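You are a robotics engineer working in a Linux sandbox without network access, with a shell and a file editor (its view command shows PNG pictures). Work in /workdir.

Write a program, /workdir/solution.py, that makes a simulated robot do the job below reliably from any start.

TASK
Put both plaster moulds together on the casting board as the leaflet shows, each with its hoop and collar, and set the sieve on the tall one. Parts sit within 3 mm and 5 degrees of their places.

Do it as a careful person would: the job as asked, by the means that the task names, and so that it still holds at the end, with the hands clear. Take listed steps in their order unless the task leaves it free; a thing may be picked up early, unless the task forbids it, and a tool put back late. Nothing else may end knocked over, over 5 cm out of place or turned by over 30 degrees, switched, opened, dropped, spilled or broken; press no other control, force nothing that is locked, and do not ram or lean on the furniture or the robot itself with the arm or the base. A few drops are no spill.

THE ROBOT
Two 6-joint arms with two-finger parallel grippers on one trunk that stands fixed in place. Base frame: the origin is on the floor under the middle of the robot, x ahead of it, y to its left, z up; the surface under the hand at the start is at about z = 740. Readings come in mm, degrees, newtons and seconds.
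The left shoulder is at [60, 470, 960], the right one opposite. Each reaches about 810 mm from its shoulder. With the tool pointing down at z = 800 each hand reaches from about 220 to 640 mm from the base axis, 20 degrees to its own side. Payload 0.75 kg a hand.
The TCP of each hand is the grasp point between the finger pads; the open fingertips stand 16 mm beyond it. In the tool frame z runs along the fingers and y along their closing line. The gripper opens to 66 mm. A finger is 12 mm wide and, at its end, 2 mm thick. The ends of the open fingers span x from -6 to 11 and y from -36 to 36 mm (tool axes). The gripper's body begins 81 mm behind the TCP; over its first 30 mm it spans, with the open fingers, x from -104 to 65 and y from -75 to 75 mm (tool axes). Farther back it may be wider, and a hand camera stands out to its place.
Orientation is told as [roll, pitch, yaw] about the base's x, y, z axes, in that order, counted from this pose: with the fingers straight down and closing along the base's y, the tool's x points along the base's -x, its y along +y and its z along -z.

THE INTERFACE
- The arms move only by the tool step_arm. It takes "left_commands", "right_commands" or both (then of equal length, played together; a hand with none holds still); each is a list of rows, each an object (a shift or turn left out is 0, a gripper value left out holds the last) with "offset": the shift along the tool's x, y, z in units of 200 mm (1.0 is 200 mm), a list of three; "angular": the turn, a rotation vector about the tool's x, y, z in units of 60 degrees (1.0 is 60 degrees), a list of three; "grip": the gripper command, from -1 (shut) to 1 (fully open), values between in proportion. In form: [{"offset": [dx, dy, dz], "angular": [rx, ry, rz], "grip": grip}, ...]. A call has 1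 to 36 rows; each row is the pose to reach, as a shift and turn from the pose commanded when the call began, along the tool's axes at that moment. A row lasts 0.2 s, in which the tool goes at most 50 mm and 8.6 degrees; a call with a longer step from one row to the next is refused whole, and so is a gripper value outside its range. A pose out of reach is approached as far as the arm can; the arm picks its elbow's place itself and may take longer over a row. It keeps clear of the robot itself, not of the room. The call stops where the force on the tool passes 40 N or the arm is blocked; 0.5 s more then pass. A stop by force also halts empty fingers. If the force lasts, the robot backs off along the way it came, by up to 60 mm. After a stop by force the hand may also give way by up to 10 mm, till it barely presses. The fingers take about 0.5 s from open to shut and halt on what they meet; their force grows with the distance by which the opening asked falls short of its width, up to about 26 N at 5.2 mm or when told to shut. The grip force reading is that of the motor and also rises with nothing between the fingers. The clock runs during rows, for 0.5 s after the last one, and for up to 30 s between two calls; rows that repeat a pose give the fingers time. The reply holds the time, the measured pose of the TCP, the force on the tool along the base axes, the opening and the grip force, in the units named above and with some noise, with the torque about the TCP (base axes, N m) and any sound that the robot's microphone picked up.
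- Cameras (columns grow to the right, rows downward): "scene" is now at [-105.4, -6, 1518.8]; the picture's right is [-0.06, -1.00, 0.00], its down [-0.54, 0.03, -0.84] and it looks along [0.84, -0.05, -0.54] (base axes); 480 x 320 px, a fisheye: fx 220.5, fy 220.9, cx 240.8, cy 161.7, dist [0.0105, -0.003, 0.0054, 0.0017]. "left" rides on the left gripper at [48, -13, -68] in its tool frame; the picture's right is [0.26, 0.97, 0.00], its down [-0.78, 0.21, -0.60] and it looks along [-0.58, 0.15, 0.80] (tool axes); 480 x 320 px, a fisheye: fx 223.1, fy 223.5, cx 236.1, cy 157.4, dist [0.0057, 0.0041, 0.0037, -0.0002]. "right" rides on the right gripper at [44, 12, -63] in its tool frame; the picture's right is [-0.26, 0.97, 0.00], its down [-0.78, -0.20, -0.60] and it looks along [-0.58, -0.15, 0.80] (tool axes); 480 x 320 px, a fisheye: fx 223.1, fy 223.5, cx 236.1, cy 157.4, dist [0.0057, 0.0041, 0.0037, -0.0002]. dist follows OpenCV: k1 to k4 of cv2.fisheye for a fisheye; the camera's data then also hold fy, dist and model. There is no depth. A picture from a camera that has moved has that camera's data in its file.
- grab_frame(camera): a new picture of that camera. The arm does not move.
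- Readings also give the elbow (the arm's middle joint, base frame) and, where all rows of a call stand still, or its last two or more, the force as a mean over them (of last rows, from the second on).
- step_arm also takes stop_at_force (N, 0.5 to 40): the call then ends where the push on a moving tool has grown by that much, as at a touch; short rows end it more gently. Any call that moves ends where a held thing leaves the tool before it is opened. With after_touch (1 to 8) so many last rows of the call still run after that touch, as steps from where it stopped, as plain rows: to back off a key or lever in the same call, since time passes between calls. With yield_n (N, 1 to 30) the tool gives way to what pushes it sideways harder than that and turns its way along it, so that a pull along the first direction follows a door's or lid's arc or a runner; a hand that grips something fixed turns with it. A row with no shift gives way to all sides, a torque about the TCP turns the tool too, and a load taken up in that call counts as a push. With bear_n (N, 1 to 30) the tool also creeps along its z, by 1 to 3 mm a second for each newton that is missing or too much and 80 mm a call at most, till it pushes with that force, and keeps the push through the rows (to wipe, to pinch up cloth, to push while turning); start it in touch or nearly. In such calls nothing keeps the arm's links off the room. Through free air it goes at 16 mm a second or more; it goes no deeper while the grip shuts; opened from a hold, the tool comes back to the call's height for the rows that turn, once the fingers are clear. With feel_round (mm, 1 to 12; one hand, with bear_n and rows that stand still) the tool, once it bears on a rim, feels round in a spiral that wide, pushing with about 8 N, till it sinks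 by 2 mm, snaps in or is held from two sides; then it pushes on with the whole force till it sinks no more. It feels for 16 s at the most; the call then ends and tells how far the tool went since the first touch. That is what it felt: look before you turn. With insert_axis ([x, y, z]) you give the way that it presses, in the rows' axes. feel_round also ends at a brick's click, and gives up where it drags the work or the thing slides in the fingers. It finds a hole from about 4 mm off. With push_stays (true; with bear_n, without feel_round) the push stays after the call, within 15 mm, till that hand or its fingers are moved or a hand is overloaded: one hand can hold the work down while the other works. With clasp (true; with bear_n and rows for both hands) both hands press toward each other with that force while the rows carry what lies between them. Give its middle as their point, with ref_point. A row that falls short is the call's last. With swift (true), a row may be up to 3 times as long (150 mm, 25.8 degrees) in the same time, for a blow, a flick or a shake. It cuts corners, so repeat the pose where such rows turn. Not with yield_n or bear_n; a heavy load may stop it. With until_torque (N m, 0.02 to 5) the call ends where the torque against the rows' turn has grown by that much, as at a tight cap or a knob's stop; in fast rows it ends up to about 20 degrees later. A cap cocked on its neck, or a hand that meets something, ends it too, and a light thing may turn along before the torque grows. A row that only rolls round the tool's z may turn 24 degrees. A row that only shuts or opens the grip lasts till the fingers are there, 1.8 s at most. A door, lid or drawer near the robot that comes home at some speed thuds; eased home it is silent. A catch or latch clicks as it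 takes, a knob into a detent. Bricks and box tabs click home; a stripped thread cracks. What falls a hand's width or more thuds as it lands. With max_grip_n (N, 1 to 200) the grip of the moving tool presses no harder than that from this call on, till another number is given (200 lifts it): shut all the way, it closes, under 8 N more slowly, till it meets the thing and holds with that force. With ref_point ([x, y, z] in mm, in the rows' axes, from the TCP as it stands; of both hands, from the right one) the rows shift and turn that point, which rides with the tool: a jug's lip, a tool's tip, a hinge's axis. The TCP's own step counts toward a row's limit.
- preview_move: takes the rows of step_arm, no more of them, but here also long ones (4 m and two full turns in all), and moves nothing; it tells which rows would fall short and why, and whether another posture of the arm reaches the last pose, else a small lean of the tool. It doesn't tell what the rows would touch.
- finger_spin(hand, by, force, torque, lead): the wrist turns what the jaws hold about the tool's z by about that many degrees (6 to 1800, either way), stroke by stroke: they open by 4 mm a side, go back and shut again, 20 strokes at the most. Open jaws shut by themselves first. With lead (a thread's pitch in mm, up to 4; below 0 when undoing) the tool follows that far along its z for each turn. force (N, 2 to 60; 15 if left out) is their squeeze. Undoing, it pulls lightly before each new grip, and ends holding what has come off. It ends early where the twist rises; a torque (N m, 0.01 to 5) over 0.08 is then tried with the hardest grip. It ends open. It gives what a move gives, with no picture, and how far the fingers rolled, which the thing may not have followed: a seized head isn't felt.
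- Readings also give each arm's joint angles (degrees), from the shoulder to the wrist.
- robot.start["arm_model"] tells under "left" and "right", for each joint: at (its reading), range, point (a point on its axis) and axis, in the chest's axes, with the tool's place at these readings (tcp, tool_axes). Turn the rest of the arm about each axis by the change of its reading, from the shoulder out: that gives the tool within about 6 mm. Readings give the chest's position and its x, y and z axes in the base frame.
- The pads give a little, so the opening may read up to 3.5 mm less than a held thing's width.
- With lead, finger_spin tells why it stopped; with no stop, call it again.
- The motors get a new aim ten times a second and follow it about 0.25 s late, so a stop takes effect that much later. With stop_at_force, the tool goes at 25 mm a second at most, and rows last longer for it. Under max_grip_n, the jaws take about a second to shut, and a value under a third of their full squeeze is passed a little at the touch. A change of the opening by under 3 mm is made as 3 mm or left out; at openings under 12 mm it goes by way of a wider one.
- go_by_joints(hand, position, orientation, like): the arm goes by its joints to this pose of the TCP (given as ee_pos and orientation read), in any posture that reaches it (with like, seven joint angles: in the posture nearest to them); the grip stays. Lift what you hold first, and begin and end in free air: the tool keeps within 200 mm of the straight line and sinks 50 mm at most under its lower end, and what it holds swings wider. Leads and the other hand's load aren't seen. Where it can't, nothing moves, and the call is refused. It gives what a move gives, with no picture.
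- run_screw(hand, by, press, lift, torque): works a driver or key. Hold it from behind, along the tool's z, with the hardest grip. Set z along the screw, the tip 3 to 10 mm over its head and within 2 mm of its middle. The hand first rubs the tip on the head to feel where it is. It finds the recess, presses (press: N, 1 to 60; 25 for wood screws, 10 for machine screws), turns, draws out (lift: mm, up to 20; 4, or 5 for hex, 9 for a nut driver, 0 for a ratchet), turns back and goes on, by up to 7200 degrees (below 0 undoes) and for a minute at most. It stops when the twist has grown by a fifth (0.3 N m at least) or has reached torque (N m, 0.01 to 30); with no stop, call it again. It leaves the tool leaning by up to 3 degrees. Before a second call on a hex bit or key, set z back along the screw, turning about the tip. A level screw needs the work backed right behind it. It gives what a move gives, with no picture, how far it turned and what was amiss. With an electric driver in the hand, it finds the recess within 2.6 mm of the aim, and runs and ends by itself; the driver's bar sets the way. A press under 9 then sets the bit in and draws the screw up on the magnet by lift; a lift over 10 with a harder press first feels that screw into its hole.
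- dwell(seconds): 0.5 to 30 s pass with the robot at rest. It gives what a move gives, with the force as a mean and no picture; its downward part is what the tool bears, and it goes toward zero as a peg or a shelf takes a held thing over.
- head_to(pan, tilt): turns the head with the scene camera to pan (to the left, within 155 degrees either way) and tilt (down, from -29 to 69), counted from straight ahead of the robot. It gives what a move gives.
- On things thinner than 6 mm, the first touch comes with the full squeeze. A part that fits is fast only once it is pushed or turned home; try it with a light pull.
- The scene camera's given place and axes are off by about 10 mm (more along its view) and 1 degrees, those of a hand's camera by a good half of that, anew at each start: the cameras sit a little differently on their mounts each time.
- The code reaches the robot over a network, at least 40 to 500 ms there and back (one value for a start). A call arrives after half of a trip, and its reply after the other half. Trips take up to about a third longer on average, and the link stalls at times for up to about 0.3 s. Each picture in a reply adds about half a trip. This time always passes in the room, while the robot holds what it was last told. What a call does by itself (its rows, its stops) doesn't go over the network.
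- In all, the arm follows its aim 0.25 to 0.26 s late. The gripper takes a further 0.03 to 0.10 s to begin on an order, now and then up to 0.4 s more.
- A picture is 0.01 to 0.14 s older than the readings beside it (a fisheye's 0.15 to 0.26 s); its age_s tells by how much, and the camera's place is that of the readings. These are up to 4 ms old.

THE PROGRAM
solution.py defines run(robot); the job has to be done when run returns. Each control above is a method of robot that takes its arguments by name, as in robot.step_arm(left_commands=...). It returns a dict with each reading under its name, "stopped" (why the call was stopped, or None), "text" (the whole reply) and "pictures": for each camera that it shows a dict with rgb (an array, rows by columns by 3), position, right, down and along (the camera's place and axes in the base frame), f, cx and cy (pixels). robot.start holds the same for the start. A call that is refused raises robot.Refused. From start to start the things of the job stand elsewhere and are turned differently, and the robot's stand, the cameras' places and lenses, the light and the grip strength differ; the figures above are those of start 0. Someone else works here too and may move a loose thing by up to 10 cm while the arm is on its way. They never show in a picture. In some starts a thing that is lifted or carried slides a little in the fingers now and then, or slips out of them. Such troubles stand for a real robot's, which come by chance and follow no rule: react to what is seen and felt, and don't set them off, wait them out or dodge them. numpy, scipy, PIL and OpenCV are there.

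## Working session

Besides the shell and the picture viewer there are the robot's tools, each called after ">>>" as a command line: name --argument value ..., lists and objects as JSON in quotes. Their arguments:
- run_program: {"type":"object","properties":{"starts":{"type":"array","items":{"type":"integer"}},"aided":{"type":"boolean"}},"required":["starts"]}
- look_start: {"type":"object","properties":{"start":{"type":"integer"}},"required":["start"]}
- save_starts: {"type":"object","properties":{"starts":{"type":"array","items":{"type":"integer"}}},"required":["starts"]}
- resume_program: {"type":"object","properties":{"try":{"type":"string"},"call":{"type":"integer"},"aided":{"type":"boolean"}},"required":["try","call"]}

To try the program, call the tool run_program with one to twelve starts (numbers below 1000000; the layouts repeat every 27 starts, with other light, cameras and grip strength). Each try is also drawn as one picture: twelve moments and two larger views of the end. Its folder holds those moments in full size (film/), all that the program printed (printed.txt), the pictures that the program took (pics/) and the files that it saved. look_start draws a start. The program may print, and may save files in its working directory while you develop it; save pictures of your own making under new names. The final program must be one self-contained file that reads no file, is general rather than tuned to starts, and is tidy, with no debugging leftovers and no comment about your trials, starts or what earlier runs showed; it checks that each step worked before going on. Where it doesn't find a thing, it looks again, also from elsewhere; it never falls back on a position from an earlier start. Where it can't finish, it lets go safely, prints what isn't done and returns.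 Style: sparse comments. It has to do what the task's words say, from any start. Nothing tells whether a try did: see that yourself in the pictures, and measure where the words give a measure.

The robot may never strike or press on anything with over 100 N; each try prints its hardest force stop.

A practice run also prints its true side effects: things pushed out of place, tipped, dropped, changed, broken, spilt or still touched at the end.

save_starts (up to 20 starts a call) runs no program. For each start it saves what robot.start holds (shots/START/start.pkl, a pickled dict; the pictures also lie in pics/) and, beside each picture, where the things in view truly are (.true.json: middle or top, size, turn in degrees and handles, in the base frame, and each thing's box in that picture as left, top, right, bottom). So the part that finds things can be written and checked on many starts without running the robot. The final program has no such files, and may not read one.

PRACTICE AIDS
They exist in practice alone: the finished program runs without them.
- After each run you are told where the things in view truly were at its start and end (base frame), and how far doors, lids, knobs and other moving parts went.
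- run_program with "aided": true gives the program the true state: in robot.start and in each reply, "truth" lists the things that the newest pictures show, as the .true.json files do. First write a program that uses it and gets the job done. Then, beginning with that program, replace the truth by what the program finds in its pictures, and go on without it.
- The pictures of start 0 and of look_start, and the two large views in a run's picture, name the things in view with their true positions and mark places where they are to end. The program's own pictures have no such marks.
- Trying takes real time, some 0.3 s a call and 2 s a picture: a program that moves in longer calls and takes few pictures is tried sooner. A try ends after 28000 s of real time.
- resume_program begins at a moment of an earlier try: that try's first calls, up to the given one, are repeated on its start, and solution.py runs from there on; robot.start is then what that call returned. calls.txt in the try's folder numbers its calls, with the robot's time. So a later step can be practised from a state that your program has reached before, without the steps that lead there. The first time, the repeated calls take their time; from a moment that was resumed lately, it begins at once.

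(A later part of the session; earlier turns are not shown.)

```bash
cd /workdir/dev; cat g_plan.py h_moves.py
```

```text
from f_find import *


# ------------------------------------------------------------------ grasps

def block(*sides):
    ticks = [np.linspace(a, b, int((b - a) / 17) + 2) for a, b in sides]
    X = np.stack(np.meshgrid(*ticks), -1).reshape(-1, 3)
    return X[((X == X.min(0)) | (X == X.max(0))).any(1)]


PALM = np.vstack([block((-40, 26), (-76, 76), (-125, -72)), block((-104, -40), (-45, 45), (-125, -81)),
                  block((24, 68), (-30, 30), (-125, -48)), block((-35, 35), (-35, 35), (-235, -125))])
PAD = np.array([(x, np.interp(-z, -FINGER[:, 0], FINGER[:, 3]), z) for z in np.arange(16, -45, -2.0)
                for x in np.linspace(*(np.interp(-z, -FINGER[:, 0], FINGER[:, k]) for k in (1, 2)), 7)])

# Kind, radius and height of the point between the pads, lowest height of the fingertips, greatest width of the jaws,
# bearings about the part's axis, and whether the jaws close along the radius.
ROUND = range(0, 360, 15)
HOOP_WALL = [a for a in ROUND if 20 < a % 180 < 160]
HOLDS = [('vfoot', 0, 24, 17.2, 46, [a + b for a in ROUND[::6] for b in (-18, -9, 0, 9, 18)], True),
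         ('efoot', 0, 24, 17.5, 30, [a + b for a in (90, 270) for b in range(-45, 46, 15)], True),
         ('quarter', 31, 88, 81, 32, range(-21, 22, 7), True), ('quarter', 31.4, 86, 79, 64, (0,), False),
         ('half', 25.5, 48, 39, 20, range(-60, 61, 15), True),
         ('rhoop', 61, 8, 2.5, 13, (0, 180), False), ('rhoop', 46.6, 8, 2.5, 7, HOOP_WALL, True),
         ('bhoop', 49, 8, 2.5, 13, (0, 180), False), ('bhoop', 34.7, 8, 2.5, 7, HOOP_WALL, True),
         ('vcollar', 29, 18, 9, 31, ROUND, True), ('ecollar', 0, 15, 8, 61, ROUND, True), ('sieve', 0, 24, 15, 61, ROUND, True)]


@functools.cache
def hand_points(width):
    heights = (16, 11, 6, 0, -7, -15, -25, -35, -45, -55, -70)
    return np.vstack([*(finger_ring(z, width, sign) for z in heights for sign in (-1, 1)), PALM])


class Grasp:
    """The tool's pose in a part's axes, the jaws' width on the part, and the length of the way back out."""

    def __init__(self, shape, T, width, cost):
        self.pose, self.width, self.cost = T, width, cost
        self.openings = sorted({min(round(width + more), 66) for more in (6, 9, 12, 16)})
        tips = apply(T, hand_points(66)[:32])[:, 2].min()
        self.back = np.clip((shape.high[2] + 6 - tips) / max(-T[2, 2], .1), 20, 45)


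def close_jaws(shape, T):
    """The jaws' width on the shape, and the tool's pose once it is centred on it."""
    reach, stops = np.arange(0, 34, .5, np.float32), []
    for sign in (-1, 1):
        X = apply(T, PAD * [1, sign, 1]) + sign * reach[:, None, None] * T[:3, 1]
        gaps = shape.distance(X).min(1)
        free = np.flatnonzero(gaps <= 0).max(initial=-1) + 1
        stops.append(reach[free] - gaps[free] if 0 < free < len(reach) else 99)
    return sum(stops), T @ shift(0, (stops[1] - stops[0]) / 2, 0)


@functools.cache
def grasps(kind):
    shape, found = SHAPES[kind], []
    for radius, height, floor, widest, bearings, radial in (hold[1:] for hold in HOLDS if hold[0] == kind):
        sector = shape.span < 3
        for flip, lean, bearing in itertools.product((0, 180) if radius else (0,), range(-50, 51, 5), bearings if sector else bearings[:1]):
            R = turn('z', flip + 90 * radial) @ DOWN @ turn('y', lean)
            tip = apply(R, [(FINGER[0, 1], 0, 16), (FINGER[0, 2], 0, 16)])
            offset = (floor - height + np.ptp(tip[:, 2]) / 2) / R[2, 2] * R[:3, 2] - tip.mean(0)
            options = [(*close_jaws(shape, turn('z', bearing) @ shift(radius, aside, height) @ shift(*offset) @ R), abs(aside))
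                       for aside in (range(-6, 7, 2) if radius and radial else (0,))]
            width, T, _ = min(options, key=lambda option: option[0] + .25 * option[2])
            hidden = kind.endswith('hoop') and inv(T)[0, 3] < -20
            if width < widest and not hidden:
                cost = (lean / 28) ** 2 + .6 * sector * (bearing / max(*bearings, 1)) ** 2 + (not 7 < width < 61)
                found += [Grasp(shape, turn('z', other - bearing) @ T, width, cost) for other in ([bearing] if sector else bearings)]
    return found


# ---------------------------------------------------------------- planning

LIMITS = np.array([(-140, 140), (-60, 78), (14, 150), (-150, 150), (15, 122), (-168, 168)]).T
CLUTTER_TOP = TABLE + 290


def strain(q):
    """A cost that grows toward the joints' limits and is infinite beyond them."""
    margins = np.minimum(q - LIMITS[0], LIMITS[1] - q)
    return (np.exp(-margins / 8) * [2, 2, 7, 2, 3, 2]).sum() if (margins > 0).all() else np.inf


def straight(world, side, *poses, pitch=8):
    """Joint angles along straight lines between the poses, or None."""
    path = [world.joints_for(side, poses[0])]
    for A, B in zip(poses, poses[1:]):
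        x = untwist(inv(A) @ B)
        n = int(max(np.linalg.norm(x[:3]) / pitch, np.linalg.norm(x[3:]) / 4)) + 1
        path += [world.joints_for(side, A @ twist(x * k / n)) for k in range(1, n + 1)]
    path = np.array(path)
    return path if (path > LIMITS[0]).all() and (path < LIMITS[1]).all() and abs(np.diff(path, axis=0)).max() < 30 else None


def clearance(world, poses, cloud, obstacles):
    """For each of the tool's poses, how near its cloud of points comes to the table, the clutter or an obstacle."""
    poses = np.array(poses, np.float32)
    X = cloud.astype(np.float32) @ poses[:, :3, :3].transpose(0, 2, 1) + poses[:, None, :3, 3]
    i, j = (np.clip((X[..., k] - CORNER[k]) / CELL + .5, 0, CELLS[k] - 1).astype(int) for k in (0, 1))
    gaps = np.minimum(X[..., 2] - TABLE, np.maximum(world.clutter[i, j] - 8, X[..., 2] - CLUTTER_TOP))
    for shoulder in SHOULDER.values():
        gaps = np.minimum(gaps, np.maximum(np.hypot(X[..., 0] - shoulder[0], X[..., 1] - shoulder[1]) - 125, X[..., 2] - 1020))
    for shape, W in obstacles:
        corners = apply(W, shape.points)
        near = ((X > corners.min(0) - 30) & (X < corners.max(0) + 30)).all(-1)
        gaps[near] = np.minimum(gaps[near], shape.distance(apply(inv(W), X[near])))
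    return np.minimum(gaps.min(1), 30)


def others(world, thing=None):
    return [(t.shape, t.pose) for t in world.standing() if t is not thing]


def load_points(thing, T, width):
    """The hand's points with those of the thing that it holds at T."""
    points = thing.shape.points
    return np.vstack([hand_points(round(width)), apply(T, points[::1 + len(points) // 300]), apply(T, thing.shape.solid[:80])])


def stance(world, side, thing, W, grasp):
    """Cost of coming in to this grasp on the thing at W, or going out of it, and the best opening for that."""
    T = W @ grasp.pose
    ways = [T @ shift(0, 0, -s) for s in np.linspace(0, grasp.back, 5)]
    if straight(world, side, T, ways[-1], pitch=50) is None:
        return np.inf, None
    obstacles = [(thing.shape, W), *others(world, thing)]
    if clearance(world, ways[::4], PALM, obstacles).min() < 5:
        return np.inf, None
    room = {opening: clearance(world, ways, hand_points(opening)[:-len(PALM)], obstacles).min() for opening in grasp.openings}
    opening = max(room, key=lambda opening: room[opening] + .03 * opening)
    return (5 * np.exp(-room[opening] / 1.5) if room[opening] > .8 else np.inf), opening


def exits(world, side, T, cloud, obstacles, level, margin):
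    """The best way from T to where the cloud is above the level and clear by the margin: aside if need be, then up."""
    lowest, best = apply(T, cloud)[:, 2].min() - TABLE, (np.inf, None)
    for distance in (0, 35, 80):
        for bearing in np.radians(np.arange(0, 360, 30)) if distance else (0,):
            aside = distance * np.array([np.cos(bearing), np.sin(bearing), .3])
            rise = max(level - lowest - aside[2], 0)
            steps = np.r_[np.arange(0, min(distance + rise, 24), 6), np.arange(24, distance + rise, 12), distance + rise]
            poses = [shift(*aside * min(s / max(distance, 1), 1) + [0, 0, max(s - distance, 0)]) @ T for s in steps]
            if strain(world.joints_for(side, poses[-1])) == np.inf:
                continue
            gaps = clearance(world, poses, cloud, obstacles)
            if gaps[-1] >= margin and (gaps >= np.minimum(gaps[0] - .6 + .2 * steps, margin * .8)).all():
                legs = [straight(world, side, A, B, pitch=15) for A, B in ((T, shift(*aside) @ T), (shift(*aside) @ T, poses[-1]))]
                cost = np.exp(-gaps / 6).sum()
                if all(leg is not None for leg in legs) and cost < best[0]:
                    best = cost, [leg for leg, length in zip(legs, (distance, rise)) if length > 1]
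        if best[1] is not None:
            break
    return best[1]


def crossing(world, side, corners, cloud, obstacles, margin):
    """Whether the joints can go evenly from corner to corner."""
    for a, b in zip(corners, corners[1:]):
        n = int((abs(b - a) * [1, 1, 1, .5, .5, .25]).max() / 1.3) + 2
        if clearance(world, [world.tool(side, q) for q in np.linspace(a, b, n)], cloud, obstacles).min() < margin:
            return False
    return True


def route(world, side, start, end, cloud, obstacles, lowest=20):
    """Legs (paths of joint angles) out and across, and legs down to the end, no higher than they have to be; or None."""
    if max(strain(world.joints_for(side, T)) for T in (start, end)) == np.inf:
        return None
    for margin in (14, 7, 2):
        out, into = None, None
        for level in range(lowest, 240, 30):
            out, into = (new if new is not None else old for old, new in
                         zip((out, into), (exits(world, side, T, cloud, obstacles, level, margin) for T in (start, end))))
            if out is not None and into is not None:
                a = out[-1][-1] if out else world.joints_for(side, start)
                b = into[-1][-1] if into else world.joints_for(side, end)
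                for lift in (0, 6, 14) if level < 200 else (0, 6, 14, 25):
                    middle = (a + b) / 2 - [0, lift, 0, 0, 0, 0]
                    if crossing(world, side, (a, middle, b), cloud, obstacles, margin):
                        return [*out, np.array([a, middle, b])], [leg[::-1] for leg in into[::-1]]
    return None
from g_plan import *
import heapq

LIFT = 16


def reach_cost(world, side, T, rise):
    return max(strain(world.joints_for(side, shift(0, 0, z) @ T)) for z in (0, rise))


class Move:
    """One arm's taking a thing from one pose to another with one grasp."""

    def __init__(self, side, thing, grasp, start, goal, cost):
        self.side, self.thing, self.grasp, self.start, self.goal, self.cost = side, thing, grasp, start, goal, cost


def plan_move(world, thing, start, lift, goals, entry, banned=()):
    """The cheapest move from start, out of which the thing rises by lift, to one of the goals, which it enters from above."""
    queue, order = [], itertools.count()
    stance_at = functools.cache(lambda side, k, grasp: stance(world, side, thing, [*goals, start][k], grasp))
    for side, grasp in itertools.product(SIDES, grasps(thing.kind)):
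        taking = np.inf if (side, grasp) in banned else reach_cost(world, side, start @ grasp.pose, lift)
        for k, goal in enumerate(goals if taking < np.inf else ()):
            cost = grasp.cost + taking + 1.5 * reach_cost(world, side, goal @ grasp.pose, entry + 5)
            if cost < np.inf:
                a, b = (world.joints_for(side, W @ grasp.pose) for W in (start, goal))
                heapq.heappush(queue, (cost + abs(a - b)[3:].sum() / 200, next(order), False, side, grasp, k))
    tries = 0
    while queue and tries < 12:
        cost, _, checked, side, grasp, k = heapq.heappop(queue)
        if not checked:
            cost += stance_at(side, -1, grasp)[0]
            if cost < np.inf and stance_at(side, k, grasp)[0] < np.inf:
                heapq.heappush(queue, (cost + stance_at(side, k, grasp)[0], next(order), True, side, grasp, k))
            continue
        tries += 1
        cloud = load_points(thing, inv(grasp.pose), grasp.width)
        if route(world, side, shift(0, 0, lift) @ start @ grasp.pose, shift(0, 0, entry) @ goals[k] @ grasp.pose, cloud, others(world, thing)):
            return Move(side, thing, grasp, start, goals[k], cost)
    return None


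def best_grasps(world, thing, poses, rise, count):
    options = [(grasp.cost + reach_cost(world, side, W @ grasp.pose, rise), side, grasp, W)
               for side, grasp, W in itertools.product(SIDES, grasps(thing.kind), poses)]
    options = sorted((option for option in options if option[0] < np.inf), key=lambda option: option[0])
    checked = ((cost + stance(world, side, thing, W, grasp)[0], side, grasp) for cost, side, grasp, W in options)
    return list(itertools.islice((option for option in checked if option[0] < np.inf), count))


def free_spots(world, thing):
    """Upright poses for the thing on bare table, among where things have stood."""
    radius = np.linalg.norm((thing.shape.points - thing.shape.middle)[:, :2], axis=1).max()
    spots = GROUND[::9, ::9][world.clutter[::9, ::9] > radius + 70]
    spots = spots[[cv2.pointPolygonTest(world.field, tuple(p[:2]), True) > radius for p in spots]]
    for shape, W in others(world, thing):
        spots = spots[shape.distance(apply(inv(W), spots + [0, 0, 10])) > radius + 25]
    return [shift(*p) @ rest for p in spots for rest in rest_poses(thing.kind, 30)]


def plan_detour(world, thing, lift, goals, entry, banned=()):
    """A move to a spot on the table from which a second move, by either arm, gets the thing to a goal."""
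    ends = best_grasps(world, thing, [thing.pose], lift, 24), best_grasps(world, thing, goals[:4], entry, 12)
    spots = free_spots(world, thing)
    costs = [sum(min((cost + strain(world.joints_for(side, W @ grasp.pose)) for cost, side, grasp in end), default=np.inf)
                 for end in ends) + np.linalg.norm(W[:3, 3] - goals[0][:3, 3]) / 300 for W in spots]
    for k in np.argsort(costs)[:6]:
        first = costs[k] < np.inf and plan_move(world, thing, thing.pose, lift, [spots[k]], LIFT, banned)
        second = first and plan_move(world, thing, spots[k], LIFT, goals, entry)
        if second:
            first.cost = max(first.cost, second.cost) + 1.2
            return first
    return None


# ----------------------------------------------------------- the assembly

class Place:
    """Where one part goes: on the axis of its supports, so high above the table and so turned on the board."""

    def __init__(self, label, kind, supports, height, yaw, entry, aside=0):
        self.label, self.kind, self.supports, self.height = label, kind, supports, height
        self.yaw, self.entry, self.aside = yaw, entry, aside
        self.thing = None

    def goals(self, world):
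        under = [place.thing for place in self.supports] or [world.board]
        x, y, _ = np.mean([apply(t.pose, [0, self.aside, TABLE + self.height - t.pose[2, 3]]) for t in under], 0)
        yaw = yaw_of(world.board.pose)
        if under[0].kind.endswith('foot'):
            yaw += wrap(yaw_of(under[0].pose) - yaw, 90)
        return [planar(x, y, TABLE + self.height, yaw + self.yaw + more) for more in range(0, 360, max(YAW_PERIOD[self.kind], 15))]


def leaflet():
    """The places, step by step."""
    vase = Place('vase foot', 'vfoot', [], 16, 0, 15, aside=70)
    egg = Place('egg cup foot', 'efoot', [], 16, 90, 15, aside=-80)
    halves = [Place('egg cup half', 'half', [egg], 32, yaw, 14) for yaw in (0, 180)]
    quarters = [Place('vase quarter', 'quarter', [vase], 32, yaw, 14) for yaw in (0, 270, 180, 90)]
    hoops = [Place('blue hoop', 'bhoop', halves, 62, 90, 37), Place('red hoop', 'rhoop', quarters, 90, 90, 49)]
    collars = [Place('egg cup collar', 'ecollar', halves, 86, 0, 13), Place('vase collar', 'vcollar', quarters, 126, 0, 13)]
    return [[vase, egg], halves + quarters, hoops, collars, [Place('sieve', 'sieve', collars[1:], 150, 0, 13)]]
```

```bash
cd /workdir/dev; cat i_arm.py j_job.py
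```

```text
from h_moves import *


# -------------------------------------------------------------------- arms

PARK = np.array([0., -15, 115, 0, 80, 0])
ELBOW_SET = 11.31
SLACK = np.array([.04, .1, .06, .08, .08, .2])
LEARNING = np.array([.25, .5, .25, .25, .25, .25])
FAST, SLOW, CREEP = 30, 8, 4


class Trouble(Exception):
    """A step didn't work; what was under way has to be planned anew."""


def slopes_of(function, q):
    return np.array([(function(q + .01 * e) - function(q)) * 100 for e in np.eye(6)]).T


def read_joints(reply, side):
    """The joint readings in this model's terms, sharpened by the finer reading of the tool's place."""
    r, back, sign = reply[side + '_joint angles'], inv(read_pose(reply, side)), 1 if side == 'right' else -1
    q = np.array([sign * r[0], r[1] + ELBOW_SET, r[3] - ELBOW_SET, sign * r[4], r[5], sign * r[6]])

    def misfit(joints):
        return np.r_[untwist(back @ forward(side, joints)) * [.5, .5, .5, 1, 1, 1], joints - q]
    return q - np.linalg.lstsq(slopes_of(misfit, q), misfit(q), rcond=None)[0]


def row_length(A, B):
    x = untwist(inv(A) @ B)
    return max(np.linalg.norm(x[:3]), 5.5 * np.linalg.norm(x[3:]))


def eased(side, path, pace):
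    """The path's joint angles, row by row: at most pace mm apart, and closer at both ends."""
    dense = [path[0], *(q for a, b in zip(path, path[1:]) for q in np.linspace(a, b, int(abs(b - a).max() / 3) + 2)[1:])]
    steps = [max(row_length(forward(side, a), forward(side, b)), 4 * abs(b - a).max()) for a, b in zip(dense, dense[1:])]
    done = np.r_[0, np.cumsum(steps) + 1e-9]
    for n in itertools.count(2):
        speeds = np.minimum(pace, np.minimum(2 * 2.0 ** np.arange(n).clip(0, 9), 1.5 * 1.7 ** np.arange(n).clip(0, 9)[::-1]))
        if speeds.sum() >= done[-1]:
            marks = np.r_[0, np.cumsum(speeds)] * done[-1] / speeds.sum()
            return np.array([np.interp(marks, done, column) for column in np.transpose(dense)]).T


class Arm:
    """Drives an arm by joint angles, allowing for the friction and sag that keep each joint short of its command."""

    def __init__(self, robot, world, side):
        self.robot, self.world, self.side = robot, world, side
        self.mount = inv(read_pose(robot.start, side)) @ camera_pose(robot.start['pictures'][side])
        self.learnt, self.play, self.way = np.zeros((2, 6)), np.zeros(6), np.ones(6)
        self.note(robot.start)
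        self.command, self.synced = self.joints - self.lag(self.joints, 0), False
        self.resync()

    def note(self, reply):
        self.readings = list(reply[self.side + '_joint angles'])
        self.joints, self.width = read_joints(reply, self.side), reply[self.side + '_grip_width']

    @property
    def tool(self):
        return self.world.tool(self.side, self.joints + self.play)

    def lag(self, q, way):
        """Reading minus command where the joints come to rest from moving that way."""
        reach = UPPER * np.sin(np.radians(q[1])) + FORE * np.sin(np.radians(q[1] + q[2]))
        rising = np.array([-.17, .0016 * reach - .5, -.12, -.25, -.25, -.25]) + self.learnt[0]
        falling = np.array([.17, .0052 * reach, .7, .25, .25, .25]) + self.learnt[1]
        return (rising + falling) / 2 + way * (rising - falling) / 2

    def aim(self, command):
        """Sets the joints' command outright: finer than rows, but for free air only."""
        T = forward(self.side, command)
        angles = Rotation.from_matrix((T @ DOWN)[:3, :3]).as_euler('xyz', degrees=True)
        try:
            reply = self.robot.go_by_joints(hand=self.side, position=T[:3, 3].tolist(), orientation=angles.tolist(), like=self.readings)
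        except self.robot.Refused as refusal:
            raise Trouble(f'the {self.side} arm cannot go there') from refusal
        self.note(reply)
        self.command, self.synced = command, not reply['stopped']
        if reply['stopped']:
            raise Trouble(f"the {self.side} arm was stopped ({reply['stopped']})")

    def resync(self):
        """Rows count from the pose last commanded; a short move upward by the joints makes that pose known."""
        self.aim(self.joints - [0, 3, 0, 0, 0, 0])

    def learn(self, q, driven):
        self.learnt[(self.way < 0).astype(int), range(6)] += np.clip(self.joints - q, -1, 1) * driven * LEARNING

    def nudge(self, step, free=True):
        moved = abs(step) > SLACK
        self.way, q = np.where(moved, np.sign(step), self.way), self.joints + step
        self.aim(np.where(moved, q - self.lag(q, self.way), self.command))
        self.learn(q, moved * free)

    def glide(self, T):
        """A short move in which all joints start together: those that turn back take up their slack first."""
        q = self.world.joints_for(self.side, T) - self.play
        if np.isnan(q).any():
            raise Trouble('out of reach')
        turns = (q - self.joints) * self.way < -SLACK
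        if turns.any():
            self.aim(np.where(turns, self.joints - self.lag(self.joints, -.8 * self.way), self.command))
        self.nudge(q - self.joints, free=False)

    def call(self, rows, **options):
        reply = self.robot.step_arm(**{self.side + '_commands': rows}, **options)
        self.note(reply)
        if reply['stopped'] or 'out of reach' in reply['text'] or 'would meet' in reply['text']:
            self.synced = 'commanded pose is now the measured' in reply['text']
            self.command = self.joints if self.synced else self.joints - self.lag(self.joints, 0)
            raise Trouble(f"the {self.side} arm was stopped ({reply['stopped'] or 'short of its aim'})")

    def send(self, commands, **options):
        rows, last = [], self.command
        for q in commands:
            n = int(row_length(forward(self.side, last), forward(self.side, q)) / 42) + 1
            rows, last = rows + list(np.linspace(last, q, n + 1)[1:]), q
        while rows:
            back = inv(forward(self.side, self.command))
            twists = (untwist(back @ forward(self.side, q)) for q in rows[:36])
            twists = list(itertools.takewhile(lambda x: np.linalg.norm(x[3:]) < 165, twists))
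            self.call([dict(offset=(x[:3] / 200).tolist(), angular=(x[3:] / 60).tolist()) for x in twists], **options)
            self.command, rows = rows[len(twists) - 1], rows[len(twists):]

    def follow(self, path, pace, free=True, **options):
        """Goes along a path of joint angles that begins about where the arm is; in free air it learns the lag."""
        path = eased(self.side, path, pace)
        path += np.outer(np.linspace(1, 0, len(path)), self.joints - path[0])
        at, command, commands, driven = self.joints, self.command, [], np.zeros(6, bool)
        for k, q in enumerate(path):
            ahead = path[min(k + 2, len(path) - 1)] - at
            turns = (ahead * self.way < -SLACK) & ((q - at) * self.way < SLACK / 4)
            self.way = np.where(turns, -self.way, self.way)
            moves = turns | (ahead * self.way > SLACK * ~driven)
            at = np.where(moves & ((q - at) * self.way > 0), q, at)
            command, driven = np.where(moves, at - self.lag(at, self.way), command), driven | moves
            commands.append(command)
        self.send(commands, **options)
        self.learn(at, driven * free)

    def line(self, T, pace=SLOW, **options):
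        x = untwist(inv(self.tool) @ T)
        steps = np.linspace(0, 1, int(np.linalg.norm(x[:3]) / 5) + 2)
        path = np.array([self.world.joints_for(self.side, self.tool @ twist(x * s)) for s in steps]) - self.play
        if np.isnan(path).any() or abs(np.diff(path, axis=0)).max() > 30:
            raise Trouble('out of reach')
        self.follow(path, pace, **options)

    def miss(self, T, point, q=None):
        """How a point of the tool has to shift, and the tool to turn, to get to T (base axes)."""
        A = self.world.tool(self.side, (self.joints if q is None else q) + self.play)
        return np.r_[apply(T, point) - apply(A, point), untwist(T @ inv(A))[3:]]

    def settle(self, T, point=(0, 0, 0), tolerance=.9, height=4):
        """Brings a point of the tool over its place: the smaller the miss, the fewer of the stiff big joints are moved."""
        for _ in range(6):
            miss = self.miss(T, point)
            aside, tilt = np.hypot(*miss[:2]), np.hypot(*miss[3:5])
            if abs(miss[2]) > height or aside > 8:
                used = [0, 1, 2, 3, 4, 5]
            elif aside > 3 or tilt > 1.5:
                used = [0, 2, 3, 4, 5]
            elif aside > tolerance or abs(miss[5]) > tolerance:
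                used = [3, 4, 5]
            else:
                return
            weights, step = np.array([1, 1, 1 if 1 in used else .1, .7, .7, 1]), np.zeros(6)
            J = slopes_of(lambda q: self.miss(T, point, q), self.joints)[:, used] * weights[:, None]
            step[used] = -np.linalg.solve(J.T @ J + .02 * np.eye(len(used)), J.T @ (miss * weights))
            self.nudge(step)

    def relax(self):
        """Takes the push off whatever the hand touches."""
        self.send([self.joints - self.lag(self.joints, 0)])

    def grip(self, *widths):
        self.call([{'grip': float(width) / 33 - 1} for width in widths for _ in range(2)])

    def close(self, width):
        """Shuts the jaws on something that wide, in small steps lest it tip."""
        self.grip(*np.arange(min(width + 5, self.width - 3), max(width - 5, 0), -3.1), 0)
from j_see import *


# ----------------------------------------------------------------- the job

# x, y, z, heading and lean of the left hand's views of the table; the right one's are mirrored.
SURVEY = [(440, 90, 975, 0, 0), (440, 190, 960, -90, 12), (500, 70, 960, -160, 22), (310, 100, 1000, 10, -5),
          (540, 170, 965, 15, 15), (330, 400, 985, 10, -10), (530, 420, 970, 0, 0), (480, 560, 975, -80, 0)]


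def viewpoint(side, x, y, z, heading, lean):
    bearing = np.degrees(np.arctan2(y - SHOULDER[side][1], x - SHOULDER[side][0]))
    return planar(x, y, z, bearing) @ turn('y', -lean) @ turn('z', heading - bearing) @ DOWN


class Job:
    def __init__(self, robot):
        self.robot, self.steps = robot, leaflet()
        self.places = [place for step in self.steps for place in step]
        self.world = World(['board', 'fingers', 'fingers', *(place.kind for place in self.places)])
        self.parts = self.world.things[3:]
        self.arms = {side: Arm(robot, self.world, side) for side in SIDES}

    # Seeing

    def picture(self, name):
        reply = self.robot.dwell(seconds=1.0)
        for arm in self.arms.values():
            arm.note(reply)
        picture = self.robot.grab_frame(camera=name)['pictures'][name]
        view = View(name, picture, self.arms[name].mount, self.arms[name].width) if name in SIDES else View(name, picture)
        self.world.mask(view)
        return view

    def sweep(self):
        """Pictures of the whole table, from the head and from both hands."""
        views = [self.picture('scene')]
        for (side, arm), sign in zip(self.arms.items(), (1, -1)):
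            arm.grip(66)
            for x, y, z, heading, lean in SURVEY:
                arm.follow([arm.joints, inverse(side, viewpoint(side, x, sign * y, z, sign * heading, lean))], FAST)
                views.append(self.picture(side))
            arm.follow([arm.joints, PARK], FAST)
        return views

    def survey(self):
        for arm in self.arms.values():
            arm.follow([arm.joints, PARK], FAST)
        self.robot.head_to(pan=0, tilt=50)
        views = self.sweep()
        calibrate(self.world, views)
        find(self.world, views)
        self.world.commit()
        self.world.clutter = clutter_distance(self.world, views)
        self.world.field = cv2.convexHull(np.vstack([apply(t.pose, t.shape.points)[:, :2] for t in self.world.standing()]).astype(np.float32))

    def search(self):
        """Looks the table over again for what is missing."""
        for arm in self.arms.values():
            self.park(arm)
        views = self.sweep()
        find(self.world, views)
        self.world.commit()
        self.world.clutter = clutter_distance(self.world, views)

    def look(self, arm, reaches=FINE, released={}):
        view = self.picture(arm.side)
        agreement = observe(self.world, view, reaches, released)
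        arm.play, self.view = view.play, view
        return agreement

    # Moving

    def load(self, arm):
        return next((t for t in self.parts if t.holder == arm.side), None)

    def travel(self, arm, T, descend=True):
        world, thing = self.world, self.load(arm)
        cloud = load_points(thing, thing.pose, arm.width) if thing else hand_points(min(round(arm.width), 66))
        legs = route(world, arm.side, arm.tool, T, cloud, others(world))
        if legs is None:
            raise Trouble('no clear way')
        for leg in legs[0] + legs[1] * descend:
            if abs(leg - leg[0]).max() > .3:
                arm.follow(leg, FAST if leg is legs[0][-1] else 14)

    def park(self, arm):
        if abs(arm.joints - PARK).max() > 5:
            self.travel(arm, self.world.tool(arm.side, PARK))

    def lookout(self, arm, T):
        """A pose from which the hand sees the surroundings of T."""
        for distance in (110, 90, 70, 50):
            for U in (T @ shift(0, 0, -distance), shift(0, 0, distance) @ T):
                if strain(self.world.joints_for(arm.side, U)) < 8 and clearance(self.world, [U], hand_points(66), others(self.world))[0] > 14:
                    return U
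        return None

    def expect(self, arm, thing, reaches=FINE):
        if self.look(arm, reaches).get(thing, 1) < .25:
            thing.known, thing.holder = False, None
            raise Trouble(f'the {thing.kind} is not where it was')

    def pick(self, move, lift):
        world, arm, thing, grasp = self.world, self.arms[move.side], move.thing, move.grasp
        opening = stance(world, arm.side, thing, thing.pose, grasp)[1]
        above = self.lookout(arm, thing.pose @ grasp.pose)
        if above is not None:
            self.travel(arm, above)
            arm.grip(opening)
            self.expect(arm, thing, WIDE)
        arm.grip(opening)
        self.travel(arm, thing.pose @ grasp.pose @ shift(0, 0, -grasp.back))
        self.expect(arm, thing)
        T = thing.pose @ grasp.pose
        arm.settle(T @ shift(0, 0, -grasp.back), tolerance=1.5)
        arm.line(shift(0, 0, 1) @ T)
        arm.settle(T, tolerance=1.2, height=1.8)
        arm.close(grasp.width)
        if abs(arm.width - grasp.width + 1) > 4 or arm.width < 1:
            arm.grip(opening)
            arm.line(arm.tool @ shift(0, 0, -grasp.back))
            raise Trouble(f'the fingers missed the {thing.kind}')
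        grab(world, arm.side, arm.tool, thing, grasp.pose)
        arm.line(shift(0, 0, lift + 2) @ arm.tool)
        self.expect(arm, thing)

    def seat(self, arm, thing, hand, entry):
        """Lines the held thing up, lowers it and tells whether it went all the way; hand(rise) is the pose for that."""
        point = apply(thing.pose, thing.shape.middle * [1, 1, 0])
        self.expect(arm, thing)
        arm.glide(hand(entry))
        arm.settle(hand(entry), point)
        self.expect(arm, thing)
        arm.settle(hand(entry), point)
        for rise in [entry - 17, 0] if entry > 25 else [0]:
            arm.glide(shift(0, 0, arm.miss(hand(rise + 2.5), point)[2]) @ arm.tool)
            if not rise and arm.miss(hand(0), point)[2] < .5:
                arm.line(shift(0, 0, arm.miss(hand(-2), point)[2]) @ arm.tool, CREEP, free=False)
            self.expect(arm, thing)
            self.seated = miss = arm.miss(hand(rise), apply(thing.pose, thing.shape.middle * [1, 1, 0]))
            if miss[2] < (-8 if rise else -3) or np.hypot(*miss[3:5]) > 4:
                return False
        return True

    def put(self, move, goal, entry):
        """Takes the held thing to goal(), seats it, lets go and looks at it."""
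        world, arm, thing = self.world, self.arms[move.side], move.thing

        def hand(rise, outward=.7):
            return shift(0, 0, rise) @ goal() @ shift(outward * (thing.shape.span < 3), 0, 0) @ inv(thing.pose)
        self.travel(arm, hand(entry + 5, 5), descend=False)
        self.expect(arm, thing, WIDE)
        self.travel(arm, hand(entry + 5, 5))
        for _ in range(4):
            if self.seat(arm, thing, hand, entry):
                break
            arm.line(shift(0, 0, arm.miss(hand(entry + 3), (0, 0, 0))[2]) @ arm.tool, free=False)
        else:
            raise Trouble(f'the {thing.kind} does not go in')
        arm.relax()
        release(thing, arm.tool)
        arm.grip(stance(world, arm.side, thing, move.goal, move.grasp)[1] or move.grasp.openings[0])
        above = self.lookout(arm, arm.tool)
        arm.line(arm.tool @ shift(0, 0, -move.grasp.back))
        if above is not None:
            self.travel(arm, above)
            arm.grip(66)
        self.look(arm, released={thing: goal()})

    def fill(self, place):
        world = self.world
        spare = [t for t in self.parts if t.kind == place.kind and t.known and all(t is not p.thing for p in self.places)]
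        goals = place.goals(world)
        moves = [plan_move(world, t, t.pose, LIFT, goals, place.entry) for t in spare]
        move = min(filter(None, moves), key=lambda move: move.cost, default=None)
        if move is None or move.cost > 4.5:
            detour = plan_detour(world, move.thing if move else spare[0], LIFT, goals, place.entry)
            if detour and (not move or detour.cost < move.cost):
                self.park(self.arms[SIDES[detour.side == 'left']])
                self.pick(detour, LIFT)
                self.put(detour, lambda: detour.goal, LIFT)
                return
        if move is None:
            raise Trouble(f'found no way to bring the {place.label}')
        self.park(self.arms[SIDES[move.side == 'left']])
        k = next(k for k, goal in enumerate(goals) if goal is move.goal)
        self.pick(move, LIFT)
        self.put(move, lambda: place.goals(world)[k], place.entry)
        place.thing = move.thing

    def recover(self):
        for arm in self.arms.values():
            if not arm.synced:
                arm.resync()
            thing = self.load(arm)
            if thing and arm.width < 1:
                thing.known, thing.holder = False, None
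            elif thing:
                raise Trouble('still holding')
            above = self.lookout(arm, arm.tool)
            if above is not None and abs(arm.joints - PARK).max() > 5:
                arm.line(above, 14)

    def run(self):
        self.survey()
        troubles = 0
        for place in self.places:
            while place.thing is None and troubles < 5:
                try:
                    if not all(t.known for t in self.parts):
                        troubles += 1
                        self.search()
                    self.fill(place)
                except Trouble as trouble:
                    print(trouble)
                    troubles += 1
                    self.recover()
        for arm in self.arms.values():
            self.park(arm)


def run(robot):
    Job(robot).run()
```

```bash
cd /workdir/dev; cat z_dev.py devkit.py t21.py t22.py t30.py summ.py seg.sh show.py
```

```text
from j_job import *
from devkit import *
import pickle, traceback, time
np.set_printoptions(suppress=True, linewidth=220, precision=1)
LOG = []; T0 = time.time(); DEV = dict(truth=[], n=0, t=0, calls=0)
def say(*a): print(f"[{DEV['calls']} {DEV['t']:.0f}s]", *a, flush=True)
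class Rec:
    def __init__(s, r): s.r = r; s.start = r.start; s.Refused = r.Refused
    def __getattr__(s, name):
        f = getattr(s.r, name)
        def g(**kw):
            rep = f(**kw); DEV['calls'] += 1; DEV['t'] = rep.get('time', DEV['t'])
            if rep.get('truth'): DEV['truth'] = rep['truth']
            tx = rep.get('text', '')
            if rep.get('stopped') or 'sound' in tx or 'out of reach' in tx or 'would meet' in tx: say('TEXT', name, rep.get('stopped'), [l for l in tx.split('\n') if not l.startswith(('left_', 'right_', 'chest', 'head', 'time'))])
            LOG.append((name, kw, dict(rep))); return rep
        return g
def overlay(w, v, label, s=2):
    im = cv2.resize(v.rgb.astype(np.uint8), None, fx=s, fy=s, interpolation=cv2.INTER_CUBIC)
    for t in w.things:
        if t.known and t.holder in (None, v.name) and t.kind != 'fingers':
            m = w.match(v, t, 2); uv = m.spots - m.offsets[:, None] * m.normals
            for u in (uv + .5) * s - .5: cv2.circle(im, (int(round(u[0] * 8)), int(round(u[1] * 8))), 7, (255, 0, 255) if t.holder else (0, 255, 0), -1, cv2.LINE_AA, 3)
    im = np.ascontiguousarray(im if v.name == 'scene' else im[::-1, ::-1]); cv2.putText(im, label, (3, 18), 0, .7, (255, 255, 0), 2); return im
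def truth_of(t, W):
    c = [(np.linalg.norm(np.array(x['centre']) - apply(W, t.shape.middle)), i) for i, x in enumerate(DEV['truth']) if KIND.get(x['name']) == t.kind]
    return DEV['truth'][min(c)[1]] if c else None
def wrapm(cls, name):
    def deco(f):
        old = getattr(cls, name); setattr(cls, name, lambda self, *a, **k: f(old, self, *a, **k))
    return deco
@wrapm(Job, 'look')
def _(old, job, arm, *a, **k):
    w = job.world; before = {t: t.pose for t in job.parts if t.known}
    r = old(job, arm, *a, **k); DEV['n'] += 1
    s = ' '.join(f'{t.kind[:2]}{"*" if t.holder else ""}:{q:.2f}' for t, q in r.items())
    say(f'look{DEV["n"]}', s, 'play', np.array2string(arm.play, precision=2))
    for t in before:
        if t.known:
            d = untwist(inv(before[t] @ shift(*t.shape.middle)) @ t.pose @ shift(*t.shape.middle))
            if t.holder or abs(d).max() > .8: say('     moved', t.kind, d)
    cv2.imwrite(f'v{DEV["n"]:03d}.jpg', overlay(w, job.view, str(DEV['n']))[..., ::-1]); return r
@wrapm(Arm, 'follow')
def _(old, arm, path, pace, *a, **k):
    q0 = arm.joints; old(arm, path, pace, *a, **k); T = arm.world.tool(arm.side, path[-1] + arm.play)
    if DEV.get('verbose'): say('   follow', pace, 'dq', np.array2string(path[-1] - q0, precision=2), 'err', np.array2string(arm.joints - path[-1], precision=2), 'miss', arm.miss(T, (0, 0, 0))[:3])
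@wrapm(Arm, 'settle')
def _(old, arm, T, point=(0, 0, 0), *a, **k):
    m = arm.miss(T, point); c = DEV['calls']; old(arm, T, point, *a, **k); say('  settle', m, '->', arm.miss(T, point), DEV['calls'] - c)
@wrapm(Job, 'pick')
def _(old, job, move, *a, **k):
    say('PICK', move.thing.kind, move.side, 'at', apply(move.thing.pose, move.thing.shape.middle), 'lean %.0f w %.1f cost %.1f' % (np.degrees(np.arccos(-move.grasp.pose[2, 2])), move.grasp.width, move.cost), 'to', move.goal[:3, 3], f'real {time.time()-T0:.0f}')
    old(job, move, *a, **k); say('  width', job.arms[move.side].width, 'inhand-nominal', untwist(move.thing.pose @ move.grasp.pose))
@wrapm(Job, 'put')
def _(old, job, move, goal, *a, **k):
    old(job, move, goal, *a, **k); t = move.thing; x = truth_of(t, t.pose)
    say('  PUT', t.kind, 'error', untwist(inv(goal()) @ t.pose), 'est', apply(t.pose, t.shape.middle), 'truth', x and (x['centre'], x['yaw'], x['tilt']))
@wrapm(Job, 'survey')
def _(old, job):
    old(job); say('survey', f'real {time.time()-T0:.0f}', 'board', untwist(job.world.board.pose), [(t.kind, float(round(getattr(t, 'merit', 0), 2))) for t in job.parts])
    for h in SIDES: say(job.world.state[job.world.slots[h]])
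def run(robot):
    try: Job(Rec(robot)).run()
    except Exception: say(traceback.format_exc()[-500:])
    pickle.dump(dict(start=robot.start, log=LOG), open('log.pkl', 'wb')); say(f'end real {time.time()-T0:.0f}')
@wrapm(Job, 'search')
def _(old, job):
    lost = [t for t in job.parts if not t.known]; old(job); say('SEARCH', [(t.kind, t.known and apply(t.pose, t.shape.middle).round()) for t in lost])
@wrapm(Job, 'seat')
def _(old, job, arm, *a):
    r = old(job, arm, *a); say('  SEAT', r, job.seated, 'J', arm.joints); return r
from a_geom import *
KIND = {'vase mould foot': 'vfoot', 'vase mould quarter': 'quarter', 'red hoop': 'rhoop', 'vase mould collar': 'vcollar', 'yellow slip sieve': 'sieve', 'egg cup mould foot': 'efoot', 'egg cup mould half': 'half', 'blue hoop': 'bhoop', 'egg cup mould collar': 'ecollar'}
def true_pose(t):
    k = KIND[t['name']]; c = t['centre']; z = t['foot_top_z'][0]
    if k == 'quarter': return planar(c[0], c[1], z, t['yaw']-90) @ planar(-29.7, 0, 0, 0)
    if k == 'half': return planar(c[0], c[1], z, t['yaw']-90) @ planar(-18, 0, 0, 0)
    return planar(c[0], c[1], z, t['yaw'])
from off import *
from h_moves import *
from multiprocessing import Pool
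def world_of(n):
    s=pickle.load(open(f'../shots/{n}/start.pkl','rb')); TT={}
    for c in ('scene','left','right'):
        for t in json.load(open(f'../shots/{n}/pics/000_{c}.true.json'))['things']:
            if t['name'] in KIND: TT[tuple(t['centre'])]=t
    truth=[(KIND[t['name']],true_pose(t)) for t in TT.values()]
    w=World(['board']+[k for k,_ in truth]); v=View('scene',s['pictures']['scene']); b=w.board
    W=w.search([v],b,[planar(500,0,TABLE,0)],lattice((130,4),(160,4),(0,1)))
    b.put(planar(round((W[0,3]-25)/50)*50+25,round(W[1,3]/50)*50,TABLE,0),STANDING)
    for t,(k,T) in zip(w.things[1:],truth): t.put(T,STANDING)
    bx,by=b.pose[:2,3]; X,Y=GROUND[...,0]-bx,GROUND[...,1]-by
    w.clutter=ndimage.distance_transform_edt(~((X>205)&(abs(Y)<215)|(Y>690)|(Y<-660)))*CELL
    w.field=cv2.convexHull(np.vstack([apply(t.pose,t.shape.points)[:,:2] for t in w.standing()]).astype(np.float32))
    return w
DEBUG=1
def desc(w,m):
    T=m.goal@m.grasp.pose; return f'{m.side[0]}{np.degrees(np.arccos(-T[2,2])):.0f}/{m.cost:.1f}'+(lambda a:f'!{a:.0f}' if a<27 else '')(w.joints_for(m.side,shift(0,0,19)@T)[2])
def job(n):
    w=world_of(n); t0=time.time(); s=f'{n:2d} {w.board.pose[:2,3]} {len(w.things)-1} '; used=set()
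    for step in leaflet():
        for p in step:
            if any(not u.thing for u in p.supports): s+=' SKIP'; continue
            cand=[t for t in w.things if t.kind==p.kind and t not in used]; G=p.goals(w)
            if not cand: s+=' none'; continue
            M=[m for m in (plan_move(w,t,t.pose,LIFT,G,p.entry) for t in cand) if m]; m=min(M,key=lambda m:m.cost,default=None); s+=' '+p.kind[:2]+':'
            if not m or m.cost>4.5:
                D=[d for d in (plan_detour(w,t,LIFT,G,p.entry) for t in [m.thing if m else cand[0]]) if d]
                if D and (not m or D[0].cost<m.cost):
                    d=D[0]; s+=f'[{m.cost if m else 99:.0f} via {d.side[0]}]'; d.thing.put(d.goal,STANDING); m=plan_move(w,d.thing,d.goal,LIFT,G,p.entry)
            if not m: s+='FAIL'; DEBUG and __import__('t22').why(w,cand[0],G,p.entry); m=Move('x',cand[0],None,None,G[0],0)
            else: s+=desc(w,m)
            m.thing.put(m.goal,STANDING); p.thing=m.thing; used.add(m.thing)
    return s+f' {time.time()-t0:.0f}s'
if __name__=='__main__':
    for s in Pool(2).imap(job,[int(a) for a in sys.argv[1:]]): print(s,flush=True)
from t21 import *
from collections import Counter
def why(w,t,G,entry):
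    print(t.kind,apply(t.pose,t.shape.middle).round(),round(yaw_of(t.pose)),'goals',[(g[:3,3].round(),round(yaw_of(g))) for g in G[:2]])
    for side in SIDES:
        take=[];put=[];both=[]
        for g in grasps(t.kind):
            lean=round(np.degrees(np.arccos(-g.pose[2,2])))
            a=reach_cost(w,side,t.pose@g.pose,LIFT); b=[reach_cost(w,side,W@g.pose,entry) for W in G]
            sa=stance(w,side,t,t.pose,g)[0] if a<np.inf else np.inf; sb=min([c+stance(w,side,t,W,g)[0] for W,c in zip(G,b) if c<np.inf],default=np.inf)
            if a<np.inf: take.append((round(a+sa,1),lean))
            if min(b)<np.inf: put.append((round(sb,1),lean))
            if a+sa+sb<np.inf: both.append((round(a+sa+sb+g.cost,1),lean))
        f=lambda L:(len(L),sum(c<np.inf for c,_ in L),' '.join(f'{c}/{l}' for c,l in sorted(L)[:5]))
        print(' ',side,'take',f(take),'put',f(put),'both',f(both))
from est import *
import t22
ims=[]
for name in sys.argv[1:]:
    EV=pickle.load(open(f'/workdir/runs/{name}/events.pkl','rb')); e=[e for e in EV if e[0]=='fill'][-1]; w=load(e[3])
    im=np.clip(w.clutter*2,0,255).astype(np.uint8); im=cv2.cvtColor(cv2.resize(im,None,fx=3,fy=3,interpolation=0),cv2.COLOR_GRAY2BGR)
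    im[cv2.resize(w.clutter,None,fx=3,fy=3,interpolation=0)==0]=(0,0,160)
    px=lambda P:((P[:,:2]-CORNER[:2])/CELL*3)[:,::-1].astype(np.int32)
    for t in w.standing():
        for u in px(apply(t.pose,t.shape.points)): cv2.circle(im,tuple(u.tolist()),1,(0,160,0),-1)
    cv2.polylines(im,[px(w.field[:,0])],True,(255,0,0)); ims.append(im[::-1,::-1])
    print(name,{s:a[0] for s,a in e[3]['arms'].items()})
cv2.imwrite('/workdir/tmp/a.png',np.vstack(ims))
import sys,glob,re
for d in sorted(glob.glob(f'/workdir/runs/{sys.argv[1]}*')):
    L=open(d+'/printed.txt').read().split('\n'); print('==',d.split('/')[-1]); line=''
    for l in L:
        m=re.match(r'\[(\d+) (\d+)s\]\s*(.*)',l)
        if not m:
            if l.strip(' .'): line+=' <<'+l.strip()[:90]+'>>'
            continue
        c,t,x=m.groups()
        if x.startswith('PICK'): w=x.split(); line+=f' |{c}:{w[1][:2]}{w[2][0].upper()}'+re.search(r'lean (\d+)',x).group(1)
        elif x.startswith('SEAT False'): line+=' x'
        elif x.startswith('PUT'):
            e=[float(a) for a in re.search(r'error \[(.*?)\]',x).group(1).split()]; tl=re.search(r', (\d+)\)$',x)
            if max(map(abs,e))>1.8 or tl and int(tl.group(1))>1: line+=f' E{e} tilt{tl and tl.group(1)}'
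        elif x.startswith('SEARCH'): line+=' '+re.sub(r'array|[\s\']','',x)
        elif x.startswith('TEXT'): line+=' '+x[:110]
        elif x.startswith('end'): line+=f' END {t}s '+x[4:]
        elif x.startswith(('Traceback','"','File')) or 'Error' in x: line+=' '+x[:80]
    print(line)
awk -v a="$2" -v b="$3" '{n=substr($1,2)+0} /^\[/{p=(n>=a&&n<=b)} p' /workdir/runs/$1/printed.txt | cut -c1-${4:-150} | sed 's/ play \[.*//'
import sys,cv2,numpy as np,glob
ims=[]; A=sys.argv[1:]; n=sum('_' not in a or '.' in a for a in A)
for a in A:
    if '_' in a and '.' not in a: run=glob.glob(f'/workdir/runs/{a}*')[0]; continue
    im=cv2.imread(f'{run}/v{int(a):03d}.jpg' if a.isdigit() else sorted(glob.glob(f'{run}/film/*'))[int(a[1:])] if a[0]=='f' else f'{run}/{a}')
    ims.append(cv2.resize(im,(690,460) if n<5 else (540,360),interpolation=cv2.INTER_AREA))
n=2 if len(ims)<5 else 3
while len(ims)%n and len(ims)>1: ims.append(ims[0]*0)
cv2.imwrite('/workdir/tmp/a.png',np.vstack([np.hstack(ims[i:i+n]) for i in range(0,len(ims),n)]))
```

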